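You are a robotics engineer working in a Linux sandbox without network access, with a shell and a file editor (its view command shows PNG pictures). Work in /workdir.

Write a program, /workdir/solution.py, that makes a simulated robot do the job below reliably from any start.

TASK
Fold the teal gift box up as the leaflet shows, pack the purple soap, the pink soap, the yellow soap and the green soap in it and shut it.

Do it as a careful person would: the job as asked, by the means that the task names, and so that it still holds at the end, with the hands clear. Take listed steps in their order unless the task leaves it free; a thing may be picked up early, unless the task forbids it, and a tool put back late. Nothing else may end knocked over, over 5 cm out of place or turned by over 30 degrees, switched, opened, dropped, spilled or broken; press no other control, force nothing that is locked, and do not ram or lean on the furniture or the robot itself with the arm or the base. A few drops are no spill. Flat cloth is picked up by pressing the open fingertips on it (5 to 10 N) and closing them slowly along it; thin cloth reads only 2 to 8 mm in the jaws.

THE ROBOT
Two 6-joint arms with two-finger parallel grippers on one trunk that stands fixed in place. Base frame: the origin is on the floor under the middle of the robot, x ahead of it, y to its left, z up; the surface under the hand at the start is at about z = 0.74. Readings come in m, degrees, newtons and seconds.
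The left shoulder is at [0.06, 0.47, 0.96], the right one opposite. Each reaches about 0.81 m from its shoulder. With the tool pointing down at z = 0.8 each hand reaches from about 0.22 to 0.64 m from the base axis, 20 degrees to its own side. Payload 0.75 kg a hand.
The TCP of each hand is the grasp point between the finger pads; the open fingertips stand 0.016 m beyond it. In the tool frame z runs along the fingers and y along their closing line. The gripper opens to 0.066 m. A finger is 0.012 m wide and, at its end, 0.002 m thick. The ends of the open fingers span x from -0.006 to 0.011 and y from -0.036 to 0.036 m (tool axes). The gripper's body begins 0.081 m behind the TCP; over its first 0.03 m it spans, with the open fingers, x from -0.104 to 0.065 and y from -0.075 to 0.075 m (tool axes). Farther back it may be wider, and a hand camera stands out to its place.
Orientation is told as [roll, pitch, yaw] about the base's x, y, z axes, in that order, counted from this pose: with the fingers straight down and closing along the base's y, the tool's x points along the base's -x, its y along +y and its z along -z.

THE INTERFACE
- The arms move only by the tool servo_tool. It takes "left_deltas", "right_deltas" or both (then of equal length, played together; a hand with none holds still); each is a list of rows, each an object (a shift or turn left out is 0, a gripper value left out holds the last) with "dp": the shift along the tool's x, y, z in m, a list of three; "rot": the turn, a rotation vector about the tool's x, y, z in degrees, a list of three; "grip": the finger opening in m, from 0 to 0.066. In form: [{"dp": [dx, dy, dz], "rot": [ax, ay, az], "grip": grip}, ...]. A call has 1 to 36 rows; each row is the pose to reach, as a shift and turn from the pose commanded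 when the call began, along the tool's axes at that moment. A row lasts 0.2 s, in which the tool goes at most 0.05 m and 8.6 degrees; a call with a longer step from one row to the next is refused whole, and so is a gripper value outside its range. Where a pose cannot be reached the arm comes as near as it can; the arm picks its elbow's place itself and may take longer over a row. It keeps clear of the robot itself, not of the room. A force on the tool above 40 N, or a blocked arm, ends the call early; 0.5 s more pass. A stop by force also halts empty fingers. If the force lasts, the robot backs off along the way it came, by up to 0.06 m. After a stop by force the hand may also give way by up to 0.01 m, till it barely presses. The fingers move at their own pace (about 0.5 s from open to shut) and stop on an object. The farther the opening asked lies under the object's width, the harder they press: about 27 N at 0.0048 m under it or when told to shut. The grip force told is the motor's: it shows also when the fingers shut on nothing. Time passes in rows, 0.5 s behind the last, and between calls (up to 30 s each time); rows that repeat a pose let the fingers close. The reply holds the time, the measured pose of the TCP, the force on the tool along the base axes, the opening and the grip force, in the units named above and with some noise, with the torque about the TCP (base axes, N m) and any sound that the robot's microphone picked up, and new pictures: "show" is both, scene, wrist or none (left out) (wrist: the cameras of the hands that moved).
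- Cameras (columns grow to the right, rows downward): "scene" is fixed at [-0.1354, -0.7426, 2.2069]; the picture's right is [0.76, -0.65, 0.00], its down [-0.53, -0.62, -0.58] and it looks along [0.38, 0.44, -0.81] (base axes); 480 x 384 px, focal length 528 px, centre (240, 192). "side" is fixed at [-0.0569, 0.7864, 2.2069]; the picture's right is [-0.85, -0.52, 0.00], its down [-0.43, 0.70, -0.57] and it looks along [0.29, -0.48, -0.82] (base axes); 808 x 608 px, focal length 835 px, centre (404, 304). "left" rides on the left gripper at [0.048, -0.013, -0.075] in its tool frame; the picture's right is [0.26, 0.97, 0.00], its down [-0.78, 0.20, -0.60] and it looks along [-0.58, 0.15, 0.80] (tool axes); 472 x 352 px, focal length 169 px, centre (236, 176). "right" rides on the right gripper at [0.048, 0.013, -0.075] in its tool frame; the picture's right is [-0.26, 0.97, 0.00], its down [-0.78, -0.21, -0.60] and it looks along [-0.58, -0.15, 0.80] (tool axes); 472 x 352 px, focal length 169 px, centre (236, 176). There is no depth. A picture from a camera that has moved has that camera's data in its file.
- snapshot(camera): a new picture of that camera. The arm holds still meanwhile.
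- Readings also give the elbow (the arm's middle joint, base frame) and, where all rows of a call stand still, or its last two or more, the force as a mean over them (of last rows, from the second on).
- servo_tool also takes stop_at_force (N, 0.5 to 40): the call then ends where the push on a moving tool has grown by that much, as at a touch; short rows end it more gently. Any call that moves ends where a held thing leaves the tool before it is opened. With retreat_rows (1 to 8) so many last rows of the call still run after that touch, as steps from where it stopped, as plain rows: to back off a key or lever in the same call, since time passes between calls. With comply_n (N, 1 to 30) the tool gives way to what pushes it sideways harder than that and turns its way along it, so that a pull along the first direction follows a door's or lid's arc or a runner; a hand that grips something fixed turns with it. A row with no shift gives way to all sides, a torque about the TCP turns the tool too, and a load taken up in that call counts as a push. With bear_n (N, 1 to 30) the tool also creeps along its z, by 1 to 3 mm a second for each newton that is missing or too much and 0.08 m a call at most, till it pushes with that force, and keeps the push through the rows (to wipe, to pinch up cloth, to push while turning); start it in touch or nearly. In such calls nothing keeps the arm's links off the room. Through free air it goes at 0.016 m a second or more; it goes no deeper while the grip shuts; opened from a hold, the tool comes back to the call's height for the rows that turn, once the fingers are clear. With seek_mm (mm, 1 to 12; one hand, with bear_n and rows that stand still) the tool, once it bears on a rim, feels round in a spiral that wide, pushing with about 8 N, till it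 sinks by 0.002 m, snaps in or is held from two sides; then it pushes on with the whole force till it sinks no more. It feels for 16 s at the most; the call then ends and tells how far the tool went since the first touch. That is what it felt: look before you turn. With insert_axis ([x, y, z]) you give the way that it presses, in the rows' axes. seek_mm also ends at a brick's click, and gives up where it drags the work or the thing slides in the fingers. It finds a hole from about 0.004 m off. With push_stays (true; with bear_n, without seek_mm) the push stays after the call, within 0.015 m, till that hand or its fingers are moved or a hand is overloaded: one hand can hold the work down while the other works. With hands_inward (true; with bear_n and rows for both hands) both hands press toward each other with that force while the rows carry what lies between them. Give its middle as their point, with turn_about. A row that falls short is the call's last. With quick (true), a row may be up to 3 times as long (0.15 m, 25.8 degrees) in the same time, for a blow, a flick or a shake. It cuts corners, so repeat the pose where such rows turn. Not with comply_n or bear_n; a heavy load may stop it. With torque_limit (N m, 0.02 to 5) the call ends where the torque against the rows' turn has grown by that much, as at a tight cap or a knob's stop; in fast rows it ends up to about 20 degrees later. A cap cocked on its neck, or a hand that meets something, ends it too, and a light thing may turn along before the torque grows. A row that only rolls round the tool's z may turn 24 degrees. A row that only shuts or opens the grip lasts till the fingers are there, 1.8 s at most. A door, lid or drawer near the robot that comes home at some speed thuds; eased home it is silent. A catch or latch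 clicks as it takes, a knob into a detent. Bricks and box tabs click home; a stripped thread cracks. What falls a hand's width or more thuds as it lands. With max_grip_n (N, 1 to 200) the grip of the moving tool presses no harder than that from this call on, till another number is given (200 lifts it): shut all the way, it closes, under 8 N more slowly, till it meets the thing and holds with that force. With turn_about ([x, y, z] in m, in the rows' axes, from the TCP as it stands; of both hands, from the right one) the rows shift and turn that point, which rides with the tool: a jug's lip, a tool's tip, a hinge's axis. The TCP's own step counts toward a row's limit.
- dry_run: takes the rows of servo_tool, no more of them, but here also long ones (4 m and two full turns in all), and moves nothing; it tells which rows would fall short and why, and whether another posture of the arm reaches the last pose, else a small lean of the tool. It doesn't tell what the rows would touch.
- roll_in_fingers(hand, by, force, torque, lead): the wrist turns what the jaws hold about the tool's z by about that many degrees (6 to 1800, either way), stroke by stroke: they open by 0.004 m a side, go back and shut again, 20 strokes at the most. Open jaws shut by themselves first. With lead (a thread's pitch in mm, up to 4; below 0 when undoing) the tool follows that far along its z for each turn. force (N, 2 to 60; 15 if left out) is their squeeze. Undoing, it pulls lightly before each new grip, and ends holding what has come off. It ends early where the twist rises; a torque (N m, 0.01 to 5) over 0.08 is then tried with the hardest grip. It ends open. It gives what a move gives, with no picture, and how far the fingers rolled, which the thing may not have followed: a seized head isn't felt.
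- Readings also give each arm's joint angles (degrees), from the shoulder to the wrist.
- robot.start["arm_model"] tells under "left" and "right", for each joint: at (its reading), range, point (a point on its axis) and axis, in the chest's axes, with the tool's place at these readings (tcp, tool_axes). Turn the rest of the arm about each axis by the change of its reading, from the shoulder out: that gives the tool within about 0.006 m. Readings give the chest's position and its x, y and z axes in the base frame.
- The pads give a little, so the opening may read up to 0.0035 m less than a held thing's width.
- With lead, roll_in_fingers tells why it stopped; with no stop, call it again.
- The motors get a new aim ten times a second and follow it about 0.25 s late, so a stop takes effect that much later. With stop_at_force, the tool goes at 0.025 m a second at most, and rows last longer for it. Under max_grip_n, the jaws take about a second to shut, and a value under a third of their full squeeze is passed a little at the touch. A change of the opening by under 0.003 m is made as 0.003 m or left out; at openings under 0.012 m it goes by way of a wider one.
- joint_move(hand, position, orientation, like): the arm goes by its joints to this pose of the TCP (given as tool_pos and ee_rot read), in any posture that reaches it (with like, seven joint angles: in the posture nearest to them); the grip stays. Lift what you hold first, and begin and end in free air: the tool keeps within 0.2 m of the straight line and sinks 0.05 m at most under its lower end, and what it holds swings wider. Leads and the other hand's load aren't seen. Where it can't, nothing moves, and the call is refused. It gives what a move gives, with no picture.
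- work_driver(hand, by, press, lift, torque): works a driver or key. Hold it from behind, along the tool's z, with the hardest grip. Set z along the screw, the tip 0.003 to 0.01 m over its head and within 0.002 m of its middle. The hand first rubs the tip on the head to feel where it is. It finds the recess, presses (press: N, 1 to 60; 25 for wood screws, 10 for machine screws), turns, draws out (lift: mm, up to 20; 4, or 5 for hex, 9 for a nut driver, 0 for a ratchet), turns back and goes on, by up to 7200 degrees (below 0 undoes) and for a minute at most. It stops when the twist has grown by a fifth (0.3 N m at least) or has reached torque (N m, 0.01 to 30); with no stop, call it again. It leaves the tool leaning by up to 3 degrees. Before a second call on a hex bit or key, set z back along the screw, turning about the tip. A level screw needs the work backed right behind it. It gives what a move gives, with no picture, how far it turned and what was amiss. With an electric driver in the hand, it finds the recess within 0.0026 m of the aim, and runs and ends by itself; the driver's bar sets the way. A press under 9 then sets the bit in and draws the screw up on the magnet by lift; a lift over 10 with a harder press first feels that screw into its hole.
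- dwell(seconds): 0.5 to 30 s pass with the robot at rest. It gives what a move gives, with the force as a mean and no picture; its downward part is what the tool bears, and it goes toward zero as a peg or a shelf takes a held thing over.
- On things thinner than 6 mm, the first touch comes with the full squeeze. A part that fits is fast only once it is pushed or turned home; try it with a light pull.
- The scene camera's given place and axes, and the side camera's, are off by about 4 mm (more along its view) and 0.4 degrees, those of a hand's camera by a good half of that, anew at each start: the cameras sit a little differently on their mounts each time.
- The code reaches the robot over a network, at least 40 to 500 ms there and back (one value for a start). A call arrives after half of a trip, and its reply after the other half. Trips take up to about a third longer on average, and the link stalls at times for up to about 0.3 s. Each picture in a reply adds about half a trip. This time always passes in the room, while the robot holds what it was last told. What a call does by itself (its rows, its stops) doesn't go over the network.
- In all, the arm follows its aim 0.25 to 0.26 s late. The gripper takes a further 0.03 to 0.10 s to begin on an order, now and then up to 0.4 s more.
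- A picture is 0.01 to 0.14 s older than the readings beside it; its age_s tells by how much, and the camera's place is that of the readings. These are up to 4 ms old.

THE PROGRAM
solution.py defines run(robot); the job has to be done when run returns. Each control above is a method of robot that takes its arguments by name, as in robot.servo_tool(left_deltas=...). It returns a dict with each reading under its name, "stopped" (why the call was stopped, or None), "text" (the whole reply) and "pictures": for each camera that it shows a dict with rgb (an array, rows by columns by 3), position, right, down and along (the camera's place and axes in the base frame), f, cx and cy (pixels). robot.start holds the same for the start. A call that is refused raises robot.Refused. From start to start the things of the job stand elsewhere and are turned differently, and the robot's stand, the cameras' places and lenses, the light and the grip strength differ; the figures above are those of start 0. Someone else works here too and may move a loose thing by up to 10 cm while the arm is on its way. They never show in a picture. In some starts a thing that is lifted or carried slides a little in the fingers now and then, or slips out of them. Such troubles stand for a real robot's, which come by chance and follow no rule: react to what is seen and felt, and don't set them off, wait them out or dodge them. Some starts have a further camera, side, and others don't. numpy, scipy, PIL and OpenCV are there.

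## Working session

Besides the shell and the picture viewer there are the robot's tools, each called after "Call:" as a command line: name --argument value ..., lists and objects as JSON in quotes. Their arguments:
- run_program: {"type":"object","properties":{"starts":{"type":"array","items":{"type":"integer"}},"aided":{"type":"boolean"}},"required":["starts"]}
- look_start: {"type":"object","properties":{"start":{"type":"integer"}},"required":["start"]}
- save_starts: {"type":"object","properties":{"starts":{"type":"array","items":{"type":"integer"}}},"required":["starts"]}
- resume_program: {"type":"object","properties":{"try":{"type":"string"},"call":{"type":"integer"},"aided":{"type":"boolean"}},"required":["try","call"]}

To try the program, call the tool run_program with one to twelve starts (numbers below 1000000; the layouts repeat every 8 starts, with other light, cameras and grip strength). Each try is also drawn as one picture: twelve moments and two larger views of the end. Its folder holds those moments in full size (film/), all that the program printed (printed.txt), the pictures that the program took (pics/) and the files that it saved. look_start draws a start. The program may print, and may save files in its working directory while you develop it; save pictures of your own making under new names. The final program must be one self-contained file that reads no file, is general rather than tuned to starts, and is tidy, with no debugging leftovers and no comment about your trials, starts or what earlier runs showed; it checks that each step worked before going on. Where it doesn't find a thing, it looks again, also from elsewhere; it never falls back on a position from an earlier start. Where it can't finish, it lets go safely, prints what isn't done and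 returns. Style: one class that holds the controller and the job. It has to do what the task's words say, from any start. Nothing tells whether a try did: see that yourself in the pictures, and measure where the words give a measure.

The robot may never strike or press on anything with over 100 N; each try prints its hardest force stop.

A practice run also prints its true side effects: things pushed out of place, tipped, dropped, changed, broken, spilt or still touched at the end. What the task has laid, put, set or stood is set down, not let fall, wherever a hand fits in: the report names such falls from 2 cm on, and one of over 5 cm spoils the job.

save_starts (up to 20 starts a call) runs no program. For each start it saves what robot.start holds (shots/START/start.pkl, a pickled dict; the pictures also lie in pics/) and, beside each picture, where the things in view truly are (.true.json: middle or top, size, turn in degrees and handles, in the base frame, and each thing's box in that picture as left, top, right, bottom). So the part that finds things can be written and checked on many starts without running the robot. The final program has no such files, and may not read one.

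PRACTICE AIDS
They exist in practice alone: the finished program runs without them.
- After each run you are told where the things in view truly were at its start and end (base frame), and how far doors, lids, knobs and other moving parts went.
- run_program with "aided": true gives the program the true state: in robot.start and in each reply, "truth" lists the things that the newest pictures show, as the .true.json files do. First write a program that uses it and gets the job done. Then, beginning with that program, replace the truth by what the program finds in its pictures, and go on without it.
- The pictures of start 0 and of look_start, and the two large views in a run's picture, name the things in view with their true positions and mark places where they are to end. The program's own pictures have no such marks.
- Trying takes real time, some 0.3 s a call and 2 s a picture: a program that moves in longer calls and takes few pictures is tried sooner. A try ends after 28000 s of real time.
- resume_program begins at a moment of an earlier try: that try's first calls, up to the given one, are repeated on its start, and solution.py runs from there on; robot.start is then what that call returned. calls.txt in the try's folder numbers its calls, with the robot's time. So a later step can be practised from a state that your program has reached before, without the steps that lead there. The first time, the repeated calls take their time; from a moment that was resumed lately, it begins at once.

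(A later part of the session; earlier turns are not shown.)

Call:
run_program --starts '[47,48,49,50,51,52,53,54]'

```text
start 47: the program ran to its end; ended at 1114 s after 485 calls; force stops 0; side effects: none; picture: runs/103_start47/film.png
truly, at the start (base frame, m): teal gift box middle [0.402, -0.002, 0.741], turned -84.0 degrees; purple soap middle [0.443, 0.202, 0.749], turned -75.0 degrees; teal gift box inside top [0.404, -0.002, 0.743], turned -84.0 degrees; pink soap middle [0.613, 0.293, 0.749], turned -123.0 degrees; yellow soap middle [0.379, -0.273, 0.749], turned -95.0 degrees; green soap middle [0.563, -0.223, 0.749], turned -65.0 degrees; teal gift box left front ear middle [0.307, 0.121, 0.741], turned to 0.0 degrees (shut 90.0, open 0.0); teal gift box left side middle [0.388, 0.13, 0.741], turned to 0.0 degrees (shut 90.0, open 0.0); teal gift box front wall middle [0.323, -0.01, 0.741], turned to -0.0 degrees (shut 90.0, open 0.0); teal gift box wall top middle [0.299, -0.013, 0.741], turned to -0.0 degrees (shut 90.0, open 0.0); teal gift box right front ear middle [0.335, -0.142, 0.741], turned to 0.0 degrees (shut 90.0, open 0.0); teal gift box inner wall middle [0.276, -0.015, 0.741], turned to -0.0 degrees (shut 90.0, open 0.0); teal gift box left back ear middle [0.467, 0.138, 0.741], turned to 0.0 degrees (shut 90.0, open 0.0); teal gift box back wall middle [0.481, 0.006, 0.741], turned to -0.0 degrees (shut 90.0, open 0.0); teal gift box right side middle [0.416, -0.133, 0.741], turned to 0.0 degrees (shut 90.0, open 0.0); teal gift box left lid wing middle [0.545, 0.136, 0.741], turned to 0.0 degrees (shut 90.0, open 0.0)
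truly, at the end (base frame, m): teal gift box middle [0.373, 0.054, 0.741], turned -176.0 degrees; purple soap middle [0.398, 0.053, 0.752], turned -176.0 degrees; teal gift box inside top [0.373, 0.052, 0.743], turned -176.0 degrees; pink soap middle [0.446, 0.06, 0.752], turned -174.0 degrees; yellow soap middle [0.354, 0.049, 0.752], turned -177.0 degrees; green soap middle [0.301, 0.046, 0.752], turned -176.0 degrees; teal gift box wall top middle [0.369, 0.11, 0.783], turned to 82.1 degrees (shut 90.0, open 0.0); teal gift box front wall middle [0.369, 0.113, 0.762], turned to 89.3 degrees (shut 90.0, open 0.0); teal gift box lid flap middle [0.37, 0.101, 0.766], turned to 86.2 degrees (shut 90.0, open 0.0); teal gift box inner wall middle [0.369, 0.106, 0.763], turned to 96.8 degrees (shut 90.0, open 0.0); teal gift box lid middle [0.374, 0.047, 0.782], turned to 93.2 degrees (shut 90.0, open 0.0); teal gift box right front ear middle [0.283, 0.104, 0.762], turned to 89.5 degrees (shut 90.0, open 0.0); teal gift box left lid wing middle [0.478, 0.056, 0.768], turned to 98.3 degrees (shut 90.0, open 0.0); teal gift box left side middle [0.484, 0.061, 0.762], turned to 89.6 degrees (shut 90.0, open 0.0); teal gift box back wall middle [0.377, -0.006, 0.762], turned to 86.9 degrees (shut 90.0, open 0.0); teal gift box right lid wing middle [0.268, 0.042, 0.768], turned to 95.0 degrees (shut 90.0, open 0.0)
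truly, parts that move: teal gift box left front ear turns from 90 (shut) to 0 (open) degrees: 0 at the start, 0 to 141.9 on the way, 89.5 at the end; teal gift box left side turns from 90 (shut) to 0 (open) degrees: 0 at the start, -0.1 to 133 on the way, 89.6 at the end; teal gift box front wall turns from 90 (shut) to 0 (open) degrees: -0 at the start, -3.6 to 92.2 on the way, 89.3 at the end; teal gift box wall top turns from 90 (shut) to 0 (open) degrees: -0 at the start, -4 to 94 on the way, 82.1 at the end; teal gift box right front ear turns from 90 (shut) to 0 (open) degrees: 0 at the start, 0 to 140.7 on the way, 89.5 at the end; teal gift box inner wall turns from 90 (shut) to 0 (open) degrees: -0 at the start, -7.4 to 121.7 on the way, 96.8 at the end; teal gift box left back ear turns from 90 (shut) to 0 (open) degrees: 0 at the start, -0.8 to 143.4 on the way, 91.9 at the end; teal gift box back wall turns from 90 (shut) to 0 (open) degrees: -0 at the start, -0.8 to 91 on the way, 86.9 at the end
The box is folded, packed and shut.

start 48: the program ran to its end; ended at 1033 s after 485 calls; force stops 0; side effects: none; picture: runs/103_start48/film.png
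truly, at the start (base frame, m): teal gift box middle [0.388, -0.002, 0.741], turned -101.0 degrees; purple soap middle [0.404, 0.27, 0.749], turned -46.0 degrees; teal gift box inside top [0.389, -0.002, 0.743], turned -101.0 degrees; pink soap middle [0.604, 0.185, 0.749], turned -60.0 degrees; yellow soap middle [0.395, -0.284, 0.749], turned -68.0 degrees; green soap middle [0.506, -0.23, 0.749], turned -107.0 degrees; teal gift box left side middle [0.413, 0.128, 0.741], turned to 0.0 degrees (shut 90.0, open 0.0); teal gift box left front ear middle [0.333, 0.143, 0.741], turned to 0.0 degrees (shut 90.0, open 0.0); teal gift box left back ear middle [0.49, 0.113, 0.741], turned to 0.0 degrees (shut 90.0, open 0.0); teal gift box front wall middle [0.309, 0.013, 0.741], turned to -0.0 degrees (shut 90.0, open 0.0); teal gift box wall top middle [0.286, 0.018, 0.741], turned to -0.0 degrees (shut 90.0, open 0.0); teal gift box right side middle [0.363, -0.131, 0.741], turned to 0.0 degrees (shut 90.0, open 0.0); teal gift box right front ear middle [0.283, -0.116, 0.741], turned to 0.0 degrees (shut 90.0, open 0.0); teal gift box back wall middle [0.466, -0.017, 0.741], turned to -0.0 degrees (shut 90.0, open 0.0); teal gift box inner wall middle [0.263, 0.022, 0.741], turned to -0.0 degrees (shut 90.0, open 0.0); teal gift box left lid wing middle [0.565, 0.089, 0.741], turned to 0.0 degrees (shut 90.0, open 0.0)
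truly, at the end (base frame, m): teal gift box middle [0.367, 0.046, 0.741], turned -177.0 degrees; teal gift box inside top [0.367, 0.044, 0.743], turned -177.0 degrees; pink soap middle [0.44, 0.045, 0.752], turned -176.0 degrees; yellow soap middle [0.352, 0.037, 0.752], turned 180.0 degrees; green soap middle [0.294, 0.035, 0.752], turned -176.0 degrees; teal gift box wall top middle [0.363, 0.102, 0.783], turned to 83.0 degrees (shut 90.0, open 0.0); teal gift box front wall middle [0.363, 0.105, 0.762], turned to 89.3 degrees (shut 90.0, open 0.0); teal gift box lid flap middle [0.364, 0.094, 0.766], turned to 86.4 degrees (shut 90.0, open 0.0); teal gift box inner wall middle [0.364, 0.098, 0.763], turned to 95.9 degrees (shut 90.0, open 0.0); teal gift box left front ear middle [0.449, 0.107, 0.762], turned to 89.5 degrees (shut 90.0, open 0.0); teal gift box lid middle [0.367, 0.039, 0.783], turned to 92.9 degrees (shut 90.0, open 0.0); teal gift box right front ear middle [0.277, 0.097, 0.762], turned to 89.5 degrees (shut 90.0, open 0.0); teal gift box left lid wing middle [0.471, 0.048, 0.768], turned to 99.7 degrees (shut 90.0, open 0.0); teal gift box left side middle [0.478, 0.053, 0.762], turned to 89.5 degrees (shut 90.0, open 0.0); teal gift box back wall middle [0.37, -0.014, 0.762], turned to 86.9 degrees (shut 90.0, open 0.0); teal gift box right lid wing middle [0.262, 0.035, 0.768], turned to 97.2 degrees (shut 90.0, open 0.0)
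truly, parts that move: teal gift box left side turns from 90 (shut) to 0 (open) degrees: 0 at the start, -0.1 to 132 on the way, 89.5 at the end; teal gift box left front ear turns from 90 (shut) to 0 (open) degrees: 0 at the start, 0 to 139.9 on the way, 89.5 at the end; teal gift box left back ear turns from 90 (shut) to 0 (open) degrees: 0 at the start, -0.3 to 144.3 on the way, 92.8 at the end; teal gift box front wall turns from 90 (shut) to 0 (open) degrees: -0 at the start, -2.8 to 92.4 on the way, 89.3 at the end; teal gift box wall top turns from 90 (shut) to 0 (open) degrees: -0 at the start, -3.1 to 94.5 on the way, 83 at the end; teal gift box right side turns from 90 (shut) to 0 (open) degrees: 0 at the start, -0.1 to 130.1 on the way, 88.6 at the end; teal gift box right front ear turns from 90 (shut) to 0 (open) degrees: 0 at the start, 0 to 142.8 on the way, 89.5 at the end; teal gift box back wall turns from 90 (shut) to 0 (open) degrees: -0 at the start, -1.1 to 90.7 on the way, 86.9 at the end
The box is folded, packed and shut.

start 49: the program ran to its end; ended at 1338 s after 575 calls; force stops 0; side effects: none; picture: runs/103_start49/film.png
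truly, at the start (base frame, m): teal gift box middle [0.38, 0.002, 0.741], turned -94.0 degrees; purple soap middle [0.305, 0.281, 0.749], turned -85.0 degrees; teal gift box inside top [0.382, 0.002, 0.743], turned -94.0 degrees; pink soap middle [0.574, 0.206, 0.749], turned -94.0 degrees; yellow soap middle [0.306, -0.218, 0.749], turned -99.0 degrees; green soap middle [0.549, -0.213, 0.749], turned -49.0 degrees; teal gift box right side middle [0.371, -0.13, 0.741], turned to 0.0 degrees (shut 90.0, open 0.0); teal gift box right front ear middle [0.29, -0.124, 0.741], turned to 0.0 degrees (shut 90.0, open 0.0); teal gift box left side middle [0.39, 0.133, 0.741], turned to 0.0 degrees (shut 90.0, open 0.0); teal gift box left front ear middle [0.309, 0.139, 0.741], turned to 0.0 degrees (shut 90.0, open 0.0); teal gift box front wall middle [0.301, 0.007, 0.741], turned to -0.0 degrees (shut 90.0, open 0.0); teal gift box right back ear middle [0.45, -0.136, 0.741], turned to 0.0 degrees (shut 90.0, open 0.0); teal gift box wall top middle [0.277, 0.009, 0.741], turned to -0.0 degrees (shut 90.0, open 0.0); teal gift box inner wall middle [0.254, 0.011, 0.741], turned to -0.0 degrees (shut 90.0, open 0.0); teal gift box left back ear middle [0.469, 0.127, 0.741], turned to 0.0 degrees (shut 90.0, open 0.0); teal gift box back wall middle [0.46, -0.004, 0.741], turned to -0.0 degrees (shut 90.0, open 0.0)
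truly, at the end (base frame, m): teal gift box middle [0.369, 0.049, 0.741], turned -179.0 degrees; purple soap middle [0.394, 0.047, 0.752], turned -178.0 degrees; teal gift box inside top [0.369, 0.047, 0.743], turned -179.0 degrees; pink soap middle [0.444, 0.044, 0.752], turned -178.0 degrees; yellow soap middle [0.347, 0.052, 0.752], turned -179.0 degrees; green soap middle [0.296, 0.047, 0.752], turned -179.0 degrees; teal gift box wall top middle [0.368, 0.105, 0.783], turned to 80.0 degrees (shut 90.0, open 0.0); teal gift box front wall middle [0.368, 0.108, 0.762], turned to 89.4 degrees (shut 90.0, open 0.0); teal gift box lid flap middle [0.368, 0.097, 0.766], turned to 86.4 degrees (shut 90.0, open 0.0); teal gift box inner wall middle [0.368, 0.101, 0.764], turned to 98.8 degrees (shut 90.0, open 0.0); teal gift box left front ear middle [0.454, 0.107, 0.762], turned to 89.5 degrees (shut 90.0, open 0.0); teal gift box lid middle [0.369, 0.042, 0.783], turned to 92.9 degrees (shut 90.0, open 0.0); teal gift box right front ear middle [0.282, 0.103, 0.762], turned to 89.5 degrees (shut 90.0, open 0.0); teal gift box left lid wing middle [0.474, 0.046, 0.768], turned to 96.9 degrees (shut 90.0, open 0.0); teal gift box left side middle [0.481, 0.051, 0.762], turned to 89.0 degrees (shut 90.0, open 0.0); teal gift box back wall middle [0.37, -0.011, 0.762], turned to 86.9 degrees (shut 90.0, open 0.0)
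truly, parts that move: teal gift box right side turns from 90 (shut) to 0 (open) degrees: 0 at the start, -0.1 to 129.8 on the way, 89.5 at the end; teal gift box right front ear turns from 90 (shut) to 0 (open) degrees: 0 at the start, 0 to 141.3 on the way, 89.5 at the end; teal gift box left side turns from 90 (shut) to 0 (open) degrees: 0 at the start, -0.1 to 130.6 on the way, 89 at the end; teal gift box left front ear turns from 90 (shut) to 0 (open) degrees: 0 at the start, 0 to 143.7 on the way, 89.5 at the end; teal gift box front wall turns from 90 (shut) to 0 (open) degrees: -0 at the start, -4.2 to 92.5 on the way, 89.4 at the end; teal gift box right back ear turns from 90 (shut) to 0 (open) degrees: 0 at the start, 0 to 144.5 on the way, 89.3 at the end; teal gift box wall top turns from 90 (shut) to 0 (open) degrees: -0 at the start, -2.4 to 93.8 on the way, 80 at the end; teal gift box inner wall turns from 90 (shut) to 0 (open) degrees: -0 at the start, -5.5 to 122.2 on the way, 98.8 at the end
pack soap: the left hand holds 0.0 mm
The box is folded, packed and shut.

start 50: the program ran to its end; ended at 1091 s after 477 calls; force stops 0; side effects: none; picture: runs/103_start50/film.png
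truly, at the start (base frame, m): teal gift box middle [0.395, 0.04, 0.741], turned -89.0 degrees; purple soap middle [0.426, 0.257, 0.749], turned -124.0 degrees; teal gift box inside top [0.397, 0.04, 0.743], turned -89.0 degrees; pink soap middle [0.587, 0.273, 0.749], turned -65.0 degrees; yellow soap middle [0.304, -0.189, 0.749], turned -130.0 degrees; green soap middle [0.476, -0.22, 0.749], turned -68.0 degrees; teal gift box right front ear middle [0.317, -0.094, 0.741], turned to 0.0 degrees (shut 90.0, open 0.0); teal gift box left side middle [0.392, 0.172, 0.741], turned to 0.0 degrees (shut 90.0, open 0.0); teal gift box left front ear middle [0.311, 0.17, 0.741], turned to 0.0 degrees (shut 90.0, open 0.0); teal gift box right side middle [0.399, -0.093, 0.741], turned to 0.0 degrees (shut 90.0, open 0.0); teal gift box left back ear middle [0.471, 0.173, 0.741], turned to 0.0 degrees (shut 90.0, open 0.0); teal gift box right back ear middle [0.478, -0.09, 0.741], turned to 0.0 degrees (shut 90.0, open 0.0); teal gift box front wall middle [0.316, 0.038, 0.741], turned to -0.0 degrees (shut 90.0, open 0.0); teal gift box wall top middle [0.292, 0.037, 0.741], turned to -0.0 degrees (shut 90.0, open 0.0); teal gift box inner wall middle [0.268, 0.037, 0.741], turned to -0.0 degrees (shut 90.0, open 0.0); teal gift box left lid wing middle [0.549, 0.165, 0.741], turned to 0.0 degrees (shut 90.0, open 0.0)
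truly, at the end (base frame, m): teal gift box middle [0.374, 0.052, 0.741], turned -177.0 degrees; purple soap middle [0.397, 0.05, 0.752], turned -177.0 degrees; teal gift box inside top [0.375, 0.051, 0.743], turned -177.0 degrees; pink soap middle [0.45, 0.049, 0.752], turned -177.0 degrees; yellow soap middle [0.355, 0.05, 0.752], turned -180.0 degrees; green soap middle [0.301, 0.047, 0.752], turned -177.0 degrees; teal gift box wall top middle [0.372, 0.108, 0.783], turned to 82.3 degrees (shut 90.0, open 0.0); teal gift box front wall middle [0.372, 0.112, 0.762], turned to 89.3 degrees (shut 90.0, open 0.0); teal gift box lid flap middle [0.372, 0.1, 0.766], turned to 86.3 degrees (shut 90.0, open 0.0); teal gift box inner wall middle [0.372, 0.105, 0.763], turned to 96.6 degrees (shut 90.0, open 0.0); teal gift box left front ear middle [0.458, 0.112, 0.762], turned to 89.5 degrees (shut 90.0, open 0.0); teal gift box lid middle [0.375, 0.045, 0.782], turned to 93.0 degrees (shut 90.0, open 0.0); teal gift box right front ear middle [0.286, 0.104, 0.762], turned to 89.5 degrees (shut 90.0, open 0.0); teal gift box left lid wing middle [0.479, 0.053, 0.768], turned to 99.5 degrees (shut 90.0, open 0.0); teal gift box left side middle [0.486, 0.057, 0.762], turned to 89.7 degrees (shut 90.0, open 0.0); teal gift box right lid wing middle [0.269, 0.043, 0.768], turned to 96.1 degrees (shut 90.0, open 0.0)
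truly, parts that move: teal gift box right front ear turns from 90 (shut) to 0 (open) degrees: 0 at the start, 0 to 144.4 on the way, 89.5 at the end; teal gift box left side turns from 90 (shut) to 0 (open) degrees: 0 at the start, 0 to 132.9 on the way, 89.7 at the end; teal gift box left front ear turns from 90 (shut) to 0 (open) degrees: 0 at the start, 0 to 140.9 on the way, 89.5 at the end; teal gift box right side turns from 90 (shut) to 0 (open) degrees: 0 at the start, 0 to 132.8 on the way, 88.6 at the end; teal gift box left back ear turns from 90 (shut) to 0 (open) degrees: 0 at the start, 0 to 143.8 on the way, 93.4 at the end; teal gift box right back ear turns from 90 (shut) to 0 (open) degrees: 0 at the start, -0.1 to 144.8 on the way, 93.5 at the end; teal gift box front wall turns from 90 (shut) to 0 (open) degrees: -0 at the start, -3.2 to 92.3 on the way, 89.3 at the end; teal gift box wall top turns from 90 (shut) to 0 (open) degrees: -0 at the start, -2.8 to 93.9 on the way, 82.3 at the end
The box is folded, packed and shut.

start 51: the program ran to its end; ended at 1158 s after 479 calls; force stops 0; side effects: none; picture: runs/103_start51/film.png
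truly, at the start (base frame, m): teal gift box middle [0.385, -0.019, 0.741], turned -95.0 degrees; purple soap middle [0.331, 0.287, 0.749], turned -66.0 degrees; teal gift box inside top [0.387, -0.019, 0.743], turned -95.0 degrees; pink soap middle [0.508, 0.283, 0.749], turned -134.0 degrees; yellow soap middle [0.298, -0.246, 0.749], turned -104.0 degrees; green soap middle [0.415, -0.236, 0.749], turned -58.0 degrees; teal gift box left front ear middle [0.316, 0.12, 0.741], turned to 0.0 degrees (shut 90.0, open 0.0); teal gift box left side middle [0.397, 0.113, 0.741], turned to 0.0 degrees (shut 90.0, open 0.0); teal gift box right front ear middle [0.292, -0.143, 0.741], turned to 0.0 degrees (shut 90.0, open 0.0); teal gift box right side middle [0.373, -0.15, 0.741], turned to 0.0 degrees (shut 90.0, open 0.0); teal gift box right back ear middle [0.451, -0.157, 0.741], turned to 0.0 degrees (shut 90.0, open 0.0); teal gift box left back ear middle [0.476, 0.105, 0.741], turned to 0.0 degrees (shut 90.0, open 0.0); teal gift box front wall middle [0.305, -0.011, 0.741], turned to -0.0 degrees (shut 90.0, open 0.0); teal gift box wall top middle [0.282, -0.009, 0.741], turned to -0.0 degrees (shut 90.0, open 0.0); teal gift box inner wall middle [0.258, -0.007, 0.741], turned to -0.0 degrees (shut 90.0, open 0.0); teal gift box back wall middle [0.464, -0.026, 0.741], turned to -0.0 degrees (shut 90.0, open 0.0)
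truly, at the end (base frame, m): teal gift box middle [0.368, 0.044, 0.741], turned -178.0 degrees; purple soap middle [0.391, 0.038, 0.752], turned -178.0 degrees; teal gift box inside top [0.368, 0.043, 0.743], turned -178.0 degrees; pink soap middle [0.442, 0.043, 0.752], turned -177.0 degrees; yellow soap middle [0.345, 0.037, 0.752], turned -178.0 degrees; green soap middle [0.296, 0.038, 0.752], turned -176.0 degrees; teal gift box wall top middle [0.366, 0.101, 0.783], turned to 83.0 degrees (shut 90.0, open 0.0); teal gift box front wall middle [0.365, 0.104, 0.762], turned to 89.3 degrees (shut 90.0, open 0.0); teal gift box inner wall middle [0.366, 0.097, 0.763], turned to 96.0 degrees (shut 90.0, open 0.0); teal gift box lid flap middle [0.366, 0.092, 0.761], turned to 84.0 degrees (shut 90.0, open 0.0); teal gift box left front ear middle [0.451, 0.104, 0.762], turned to 89.5 degrees (shut 90.0, open 0.0); teal gift box lid middle [0.368, 0.038, 0.78], turned to 95.5 degrees (shut 90.0, open 0.0); teal gift box right front ear middle [0.28, 0.097, 0.762], turned to 89.5 degrees (shut 90.0, open 0.0); teal gift box left lid wing middle [0.473, 0.044, 0.765], turned to 98.4 degrees (shut 90.0, open 0.0); teal gift box left side middle [0.479, 0.049, 0.762], turned to 89.6 degrees (shut 90.0, open 0.0); teal gift box back wall middle [0.37, -0.016, 0.762], turned to 87.2 degrees (shut 90.0, open 0.0)
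truly, parts that move: teal gift box left front ear turns from 90 (shut) to 0 (open) degrees: 0 at the start, 0 to 142.2 on the way, 89.5 at the end; teal gift box left side turns from 90 (shut) to 0 (open) degrees: 0 at the start, 0 to 129.4 on the way, 89.6 at the end; teal gift box right front ear turns from 90 (shut) to 0 (open) degrees: 0 at the start, 0 to 142.6 on the way, 89.5 at the end; teal gift box right side turns from 90 (shut) to 0 (open) degrees: 0 at the start, -0.1 to 132.7 on the way, 88.6 at the end; teal gift box right back ear turns from 90 (shut) to 0 (open) degrees: 0 at the start, 0 to 142.5 on the way, 90.2 at the end; teal gift box left back ear turns from 90 (shut) to 0 (open) degrees: 0 at the start, 0 to 144.7 on the way, 90.2 at the end; teal gift box front wall turns from 90 (shut) to 0 (open) degrees: -0 at the start, -6.9 to 92.5 on the way, 89.3 at the end; teal gift box wall top turns from 90 (shut) to 0 (open) degrees: -0 at the start, -2.1 to 94.2 on the way, 83 at the end
The box is folded, packed and shut.

start 52: the program ran to its end; ended at 1129 s after 468 calls; force stops 0; side effects: none; picture: runs/103_start52/film.png
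truly, at the start (base frame, m): teal gift box middle [0.387, 0.028, 0.741], turned -59.0 degrees; purple soap middle [0.434, 0.323, 0.749], turned -83.0 degrees; teal gift box inside top [0.388, 0.029, 0.743], turned -59.0 degrees; pink soap middle [0.551, 0.316, 0.749], turned -103.0 degrees; yellow soap middle [0.508, -0.168, 0.749], turned -112.0 degrees; green soap middle [0.603, -0.264, 0.749], turned -54.0 degrees; teal gift box left side middle [0.318, 0.141, 0.741], turned to 0.0 degrees (shut 90.0, open 0.0); teal gift box left back ear middle [0.385, 0.182, 0.741], turned to 0.0 degrees (shut 90.0, open 0.0); teal gift box left front ear middle [0.249, 0.098, 0.741], turned to -0.0 degrees (shut 90.0, open 0.0); teal gift box right front ear middle [0.386, -0.127, 0.741], turned to 0.0 degrees (shut 90.0, open 0.0); teal gift box inner wall middle [0.278, -0.038, 0.741], turned to -0.0 degrees (shut 90.0, open 0.0); teal gift box wall top middle [0.298, -0.026, 0.741], turned to -0.0 degrees (shut 90.0, open 0.0); teal gift box front wall middle [0.319, -0.014, 0.741], turned to -0.0 degrees (shut 90.0, open 0.0); teal gift box right side middle [0.456, -0.085, 0.741], turned to 0.0 degrees (shut 90.0, open 0.0); teal gift box left lid wing middle [0.457, 0.214, 0.741], turned to 0.0 degrees (shut 90.0, open 0.0); teal gift box back wall middle [0.455, 0.07, 0.741], turned to -0.0 degrees (shut 90.0, open 0.0)
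truly, at the end (base frame, m): teal gift box middle [0.37, 0.045, 0.741], turned -178.0 degrees; purple soap middle [0.393, 0.039, 0.752], turned -179.0 degrees; teal gift box inside top [0.37, 0.043, 0.743], turned -178.0 degrees; pink soap middle [0.442, 0.043, 0.752], turned -177.0 degrees; green soap middle [0.298, 0.038, 0.752], turned -179.0 degrees; teal gift box wall top middle [0.368, 0.101, 0.783], turned to 82.8 degrees (shut 90.0, open 0.0); teal gift box front wall middle [0.368, 0.104, 0.762], turned to 89.3 degrees (shut 90.0, open 0.0); teal gift box inner wall middle [0.368, 0.097, 0.763], turned to 96.1 degrees (shut 90.0, open 0.0); teal gift box lid flap middle [0.368, 0.093, 0.763], turned to 85.0 degrees (shut 90.0, open 0.0); teal gift box left front ear middle [0.454, 0.104, 0.762], turned to 89.5 degrees (shut 90.0, open 0.0); teal gift box lid middle [0.37, 0.038, 0.781], turned to 94.4 degrees (shut 90.0, open 0.0); teal gift box right front ear middle [0.282, 0.098, 0.762], turned to 89.5 degrees (shut 90.0, open 0.0); teal gift box back wall middle [0.372, -0.015, 0.762], turned to 87.0 degrees (shut 90.0, open 0.0); teal gift box left lid wing middle [0.475, 0.044, 0.766], turned to 99.5 degrees (shut 90.0, open 0.0); teal gift box left side middle [0.481, 0.049, 0.762], turned to 89.7 degrees (shut 90.0, open 0.0); teal gift box left back ear middle [0.46, -0.008, 0.762], turned to 89.3 degrees (shut 90.0, open 0.0)
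truly, parts that move: teal gift box left side turns from 90 (shut) to 0 (open) degrees: 0 at the start, -0.1 to 133.9 on the way, 89.7 at the end; teal gift box left back ear turns from 90 (shut) to 0 (open) degrees: 0 at the start, 0 to 144.6 on the way, 89.3 at the end; teal gift box left front ear turns from 90 (shut) to 0 (open) degrees: -0 at the start, -0 to 141 on the way, 89.5 at the end; teal gift box right front ear turns from 90 (shut) to 0 (open) degrees: 0 at the start, 0 to 141.8 on the way, 89.5 at the end; teal gift box inner wall turns from 90 (shut) to 0 (open) degrees: -0 at the start, -6.1 to 120.8 on the way, 96.1 at the end; teal gift box wall top turns from 90 (shut) to 0 (open) degrees: -0 at the start, -2.9 to 94 on the way, 82.8 at the end; teal gift box front wall turns from 90 (shut) to 0 (open) degrees: -0 at the start, -0 to 92.1 on the way, 89.3 at the end; teal gift box right side turns from 90 (shut) to 0 (open) degrees: 0 at the start, -0.1 to 134 on the way, 88.6 at the end
The box is folded, packed and shut.

start 53: the program ran to its end; ended at 1071 s after 482 calls; force stops 0; side effects: none; picture: runs/103_start53/film.png
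truly, at the start (base frame, m): teal gift box middle [0.403, 0.03, 0.741], turned -87.0 degrees; purple soap middle [0.4, 0.305, 0.749], turned -98.0 degrees; teal gift box inside top [0.404, 0.03, 0.743], turned -87.0 degrees; pink soap middle [0.583, 0.272, 0.749], turned -66.0 degrees; yellow soap middle [0.308, -0.215, 0.749], turned -73.0 degrees; green soap middle [0.587, -0.198, 0.749], turned -85.0 degrees; teal gift box right side middle [0.41, -0.102, 0.741], turned to 0.0 degrees (shut 90.0, open 0.0); teal gift box right front ear middle [0.329, -0.107, 0.741], turned to 0.0 degrees (shut 90.0, open 0.0); teal gift box left back ear middle [0.474, 0.166, 0.741], turned to 0.0 degrees (shut 90.0, open 0.0); teal gift box right back ear middle [0.489, -0.097, 0.741], turned to 0.0 degrees (shut 90.0, open 0.0); teal gift box left side middle [0.395, 0.162, 0.741], turned to 0.0 degrees (shut 90.0, open 0.0); teal gift box left lid wing middle [0.552, 0.16, 0.741], turned to 0.0 degrees (shut 90.0, open 0.0); teal gift box left front ear middle [0.314, 0.157, 0.741], turned to 0.0 degrees (shut 90.0, open 0.0); teal gift box right lid wing middle [0.566, -0.083, 0.741], turned to 0.0 degrees (shut 90.0, open 0.0); teal gift box front wall middle [0.323, 0.025, 0.741], turned to -0.0 degrees (shut 90.0, open 0.0); teal gift box wall top middle [0.299, 0.024, 0.741], turned to -0.0 degrees (shut 90.0, open 0.0)
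truly, at the end (base frame, m): teal gift box middle [0.373, 0.054, 0.741], turned -179.0 degrees; purple soap middle [0.398, 0.046, 0.752], turned -177.0 degrees; teal gift box inside top [0.373, 0.052, 0.743], turned -179.0 degrees; pink soap middle [0.446, 0.048, 0.752], turned -179.0 degrees; yellow soap middle [0.349, 0.049, 0.752], turned -180.0 degrees; green soap middle [0.299, 0.048, 0.752], turned -179.0 degrees; teal gift box wall top middle [0.372, 0.11, 0.783], turned to 82.7 degrees (shut 90.0, open 0.0); teal gift box front wall middle [0.372, 0.113, 0.762], turned to 89.3 degrees (shut 90.0, open 0.0); teal gift box inner wall middle [0.372, 0.106, 0.763], turned to 96.2 degrees (shut 90.0, open 0.0); teal gift box lid flap middle [0.372, 0.101, 0.765], turned to 85.7 degrees (shut 90.0, open 0.0); teal gift box left front ear middle [0.458, 0.111, 0.762], turned to 89.5 degrees (shut 90.0, open 0.0); teal gift box lid middle [0.373, 0.047, 0.782], turned to 93.7 degrees (shut 90.0, open 0.0); teal gift box right front ear middle [0.286, 0.108, 0.762], turned to 89.5 degrees (shut 90.0, open 0.0); teal gift box left lid wing middle [0.478, 0.051, 0.767], turned to 96.3 degrees (shut 90.0, open 0.0); teal gift box left side middle [0.484, 0.056, 0.762], turned to 89.7 degrees (shut 90.0, open 0.0); teal gift box back wall middle [0.374, -0.007, 0.762], turned to 87.0 degrees (shut 90.0, open 0.0)
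truly, parts that move: teal gift box right side turns from 90 (shut) to 0 (open) degrees: 0 at the start, 0 to 130.9 on the way, 88.9 at the end; teal gift box right front ear turns from 90 (shut) to 0 (open) degrees: 0 at the start, 0 to 144.3 on the way, 89.5 at the end; teal gift box left back ear turns from 90 (shut) to 0 (open) degrees: 0 at the start, -0.1 to 142.8 on the way, 92.7 at the end; teal gift box right back ear turns from 90 (shut) to 0 (open) degrees: 0 at the start, 0 to 145.1 on the way, 92.1 at the end; teal gift box left side turns from 90 (shut) to 0 (open) degrees: 0 at the start, 0 to 131.4 on the way, 89.7 at the end; teal gift box left lid wing turns from 90 (shut) to 0 (open) degrees: 0 at the start, 0 to 162.2 on the way, 96.3 at the end; teal gift box left front ear turns from 90 (shut) to 0 (open) degrees: 0 at the start, 0 to 141.4 on the way, 89.5 at the end; teal gift box right lid wing turns from 90 (shut) to 0 (open) degrees: 0 at the start, 0 to 162.4 on the way, 96.7 at the end
The box is folded, packed and shut.

start 54: the program ran to its end; ended at 1148 s after 470 calls; force stops 0; side effects: none; picture: runs/103_start54/film.png
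truly, at the start (base frame, m): teal gift box middle [0.401, 0.014, 0.741], turned -93.0 degrees; purple soap middle [0.382, 0.235, 0.749], turned -72.0 degrees; teal gift box inside top [0.403, 0.014, 0.743], turned -93.0 degrees; pink soap middle [0.556, 0.276, 0.749], turned -66.0 degrees; yellow soap middle [0.467, -0.233, 0.749], turned -88.0 degrees; green soap middle [0.616, -0.274, 0.749], turned -95.0 degrees; teal gift box right side middle [0.394, -0.118, 0.741], turned to 0.0 degrees (shut 90.0, open 0.0); teal gift box left side middle [0.409, 0.146, 0.741], turned to 0.0 degrees (shut 90.0, open 0.0); teal gift box right front ear middle [0.313, -0.114, 0.741], turned to 0.0 degrees (shut 90.0, open 0.0); teal gift box left front ear middle [0.327, 0.15, 0.741], turned to 0.0 degrees (shut 90.0, open 0.0); teal gift box right back ear middle [0.473, -0.122, 0.741], turned to 0.0 degrees (shut 90.0, open 0.0); teal gift box left back ear middle [0.487, 0.141, 0.741], turned to 0.0 degrees (shut 90.0, open 0.0); teal gift box right lid wing middle [0.551, -0.117, 0.741], turned to 0.0 degrees (shut 90.0, open 0.0); teal gift box left lid wing middle [0.564, 0.127, 0.741], turned to 0.0 degrees (shut 90.0, open 0.0); teal gift box front wall middle [0.322, 0.018, 0.741], turned to -0.0 degrees (shut 90.0, open 0.0); teal gift box back wall middle [0.481, 0.009, 0.741], turned to -0.0 degrees (shut 90.0, open 0.0)
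truly, at the end (base frame, m): teal gift box middle [0.371, 0.053, 0.741], turned -175.0 degrees; purple soap middle [0.395, 0.047, 0.752], turned -173.0 degrees; teal gift box inside top [0.371, 0.052, 0.743], turned -175.0 degrees; pink soap middle [0.445, 0.053, 0.752], turned -175.0 degrees; yellow soap middle [0.347, 0.049, 0.752], turned -175.0 degrees; green soap middle [0.301, 0.045, 0.752], turned -174.0 degrees; teal gift box wall top middle [0.366, 0.109, 0.783], turned to 82.7 degrees (shut 90.0, open 0.0); teal gift box front wall middle [0.366, 0.112, 0.762], turned to 89.3 degrees (shut 90.0, open 0.0); teal gift box inner wall middle [0.367, 0.105, 0.763], turned to 96.3 degrees (shut 90.0, open 0.0); teal gift box lid flap middle [0.367, 0.101, 0.765], turned to 85.7 degrees (shut 90.0, open 0.0); teal gift box left front ear middle [0.452, 0.116, 0.762], turned to 89.5 degrees (shut 90.0, open 0.0); teal gift box lid middle [0.372, 0.046, 0.782], turned to 93.7 degrees (shut 90.0, open 0.0); teal gift box right front ear middle [0.281, 0.102, 0.762], turned to 89.5 degrees (shut 90.0, open 0.0); teal gift box left lid wing middle [0.476, 0.058, 0.767], turned to 97.3 degrees (shut 90.0, open 0.0); teal gift box left side middle [0.483, 0.063, 0.762], turned to 89.7 degrees (shut 90.0, open 0.0); teal gift box back wall middle [0.377, -0.007, 0.762], turned to 87.0 degrees (shut 90.0, open 0.0)
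truly, parts that move: teal gift box right side turns from 90 (shut) to 0 (open) degrees: 0 at the start, 0 to 130.5 on the way, 89.5 at the end; teal gift box left side turns from 90 (shut) to 0 (open) degrees: 0 at the start, 0 to 131.3 on the way, 89.7 at the end; teal gift box right front ear turns from 90 (shut) to 0 (open) degrees: 0 at the start, 0 to 141.8 on the way, 89.5 at the end; teal gift box left front ear turns from 90 (shut) to 0 (open) degrees: 0 at the start, 0 to 144.2 on the way, 89.5 at the end; teal gift box right back ear turns from 90 (shut) to 0 (open) degrees: 0 at the start, -0.1 to 144.2 on the way, 89.5 at the end; teal gift box left back ear turns from 90 (shut) to 0 (open) degrees: 0 at the start, 0 to 143.7 on the way, 91.1 at the end; teal gift box right lid wing turns from 90 (shut) to 0 (open) degrees: 0 at the start, 0 to 161.6 on the way, 96.5 at the end; teal gift box left lid wing turns from 90 (shut) to 0 (open) degrees: 0 at the start, 0 to 162.8 on the way, 97.3 at the end
The box is folded, packed and shut.
```

```bash
cd /workdir; cat dev/packed.py; python3 dev/packed.py 103
```

```text
import sys,glob,cv2,numpy as np,os
H={"purple": (240, 305), "pink": (315, 375), "yellow": (48, 70), "green": (100, 152)}
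def cnt(f):
    im=cv2.imread(f); h,s,v=cv2.split(cv2.cvtColor(im.astype(np.float32)/255,cv2.COLOR_BGR2HSV))
    return [int((((h-l)%360<u-l)&(s>.25)&(v>.2)).sum()) for l,u in H.values()]
tiles=[]
for d in sorted(sum((glob.glob('runs/'+a+'*') for a in sys.argv[1:]),[])):
    fs=sorted(glob.glob(d+'/pics/*_left.png')+glob.glob(d+'/pics/*_right.png'),key=lambda f:int(os.path.basename(f).split('_')[0]))[-40:]
    sc=[min(cnt(f)) for f in fs]; m=max(sc); f=[f for f,s in zip(fs,sc) if s>.6*m][-1]
    im=cv2.resize(cv2.imread(f),(354,264)); cv2.putText(im,d[5:]+' '+os.path.basename(f),(3,14),0,.42,(255,255,255),1); tiles.append(im)
while len(tiles)%4: tiles.append(tiles[0]*0)
cv2.imwrite('/tmp/v.png',np.vstack([np.hstack(tiles[i:i+4]) for i in range(0,len(tiles),4)]))
```

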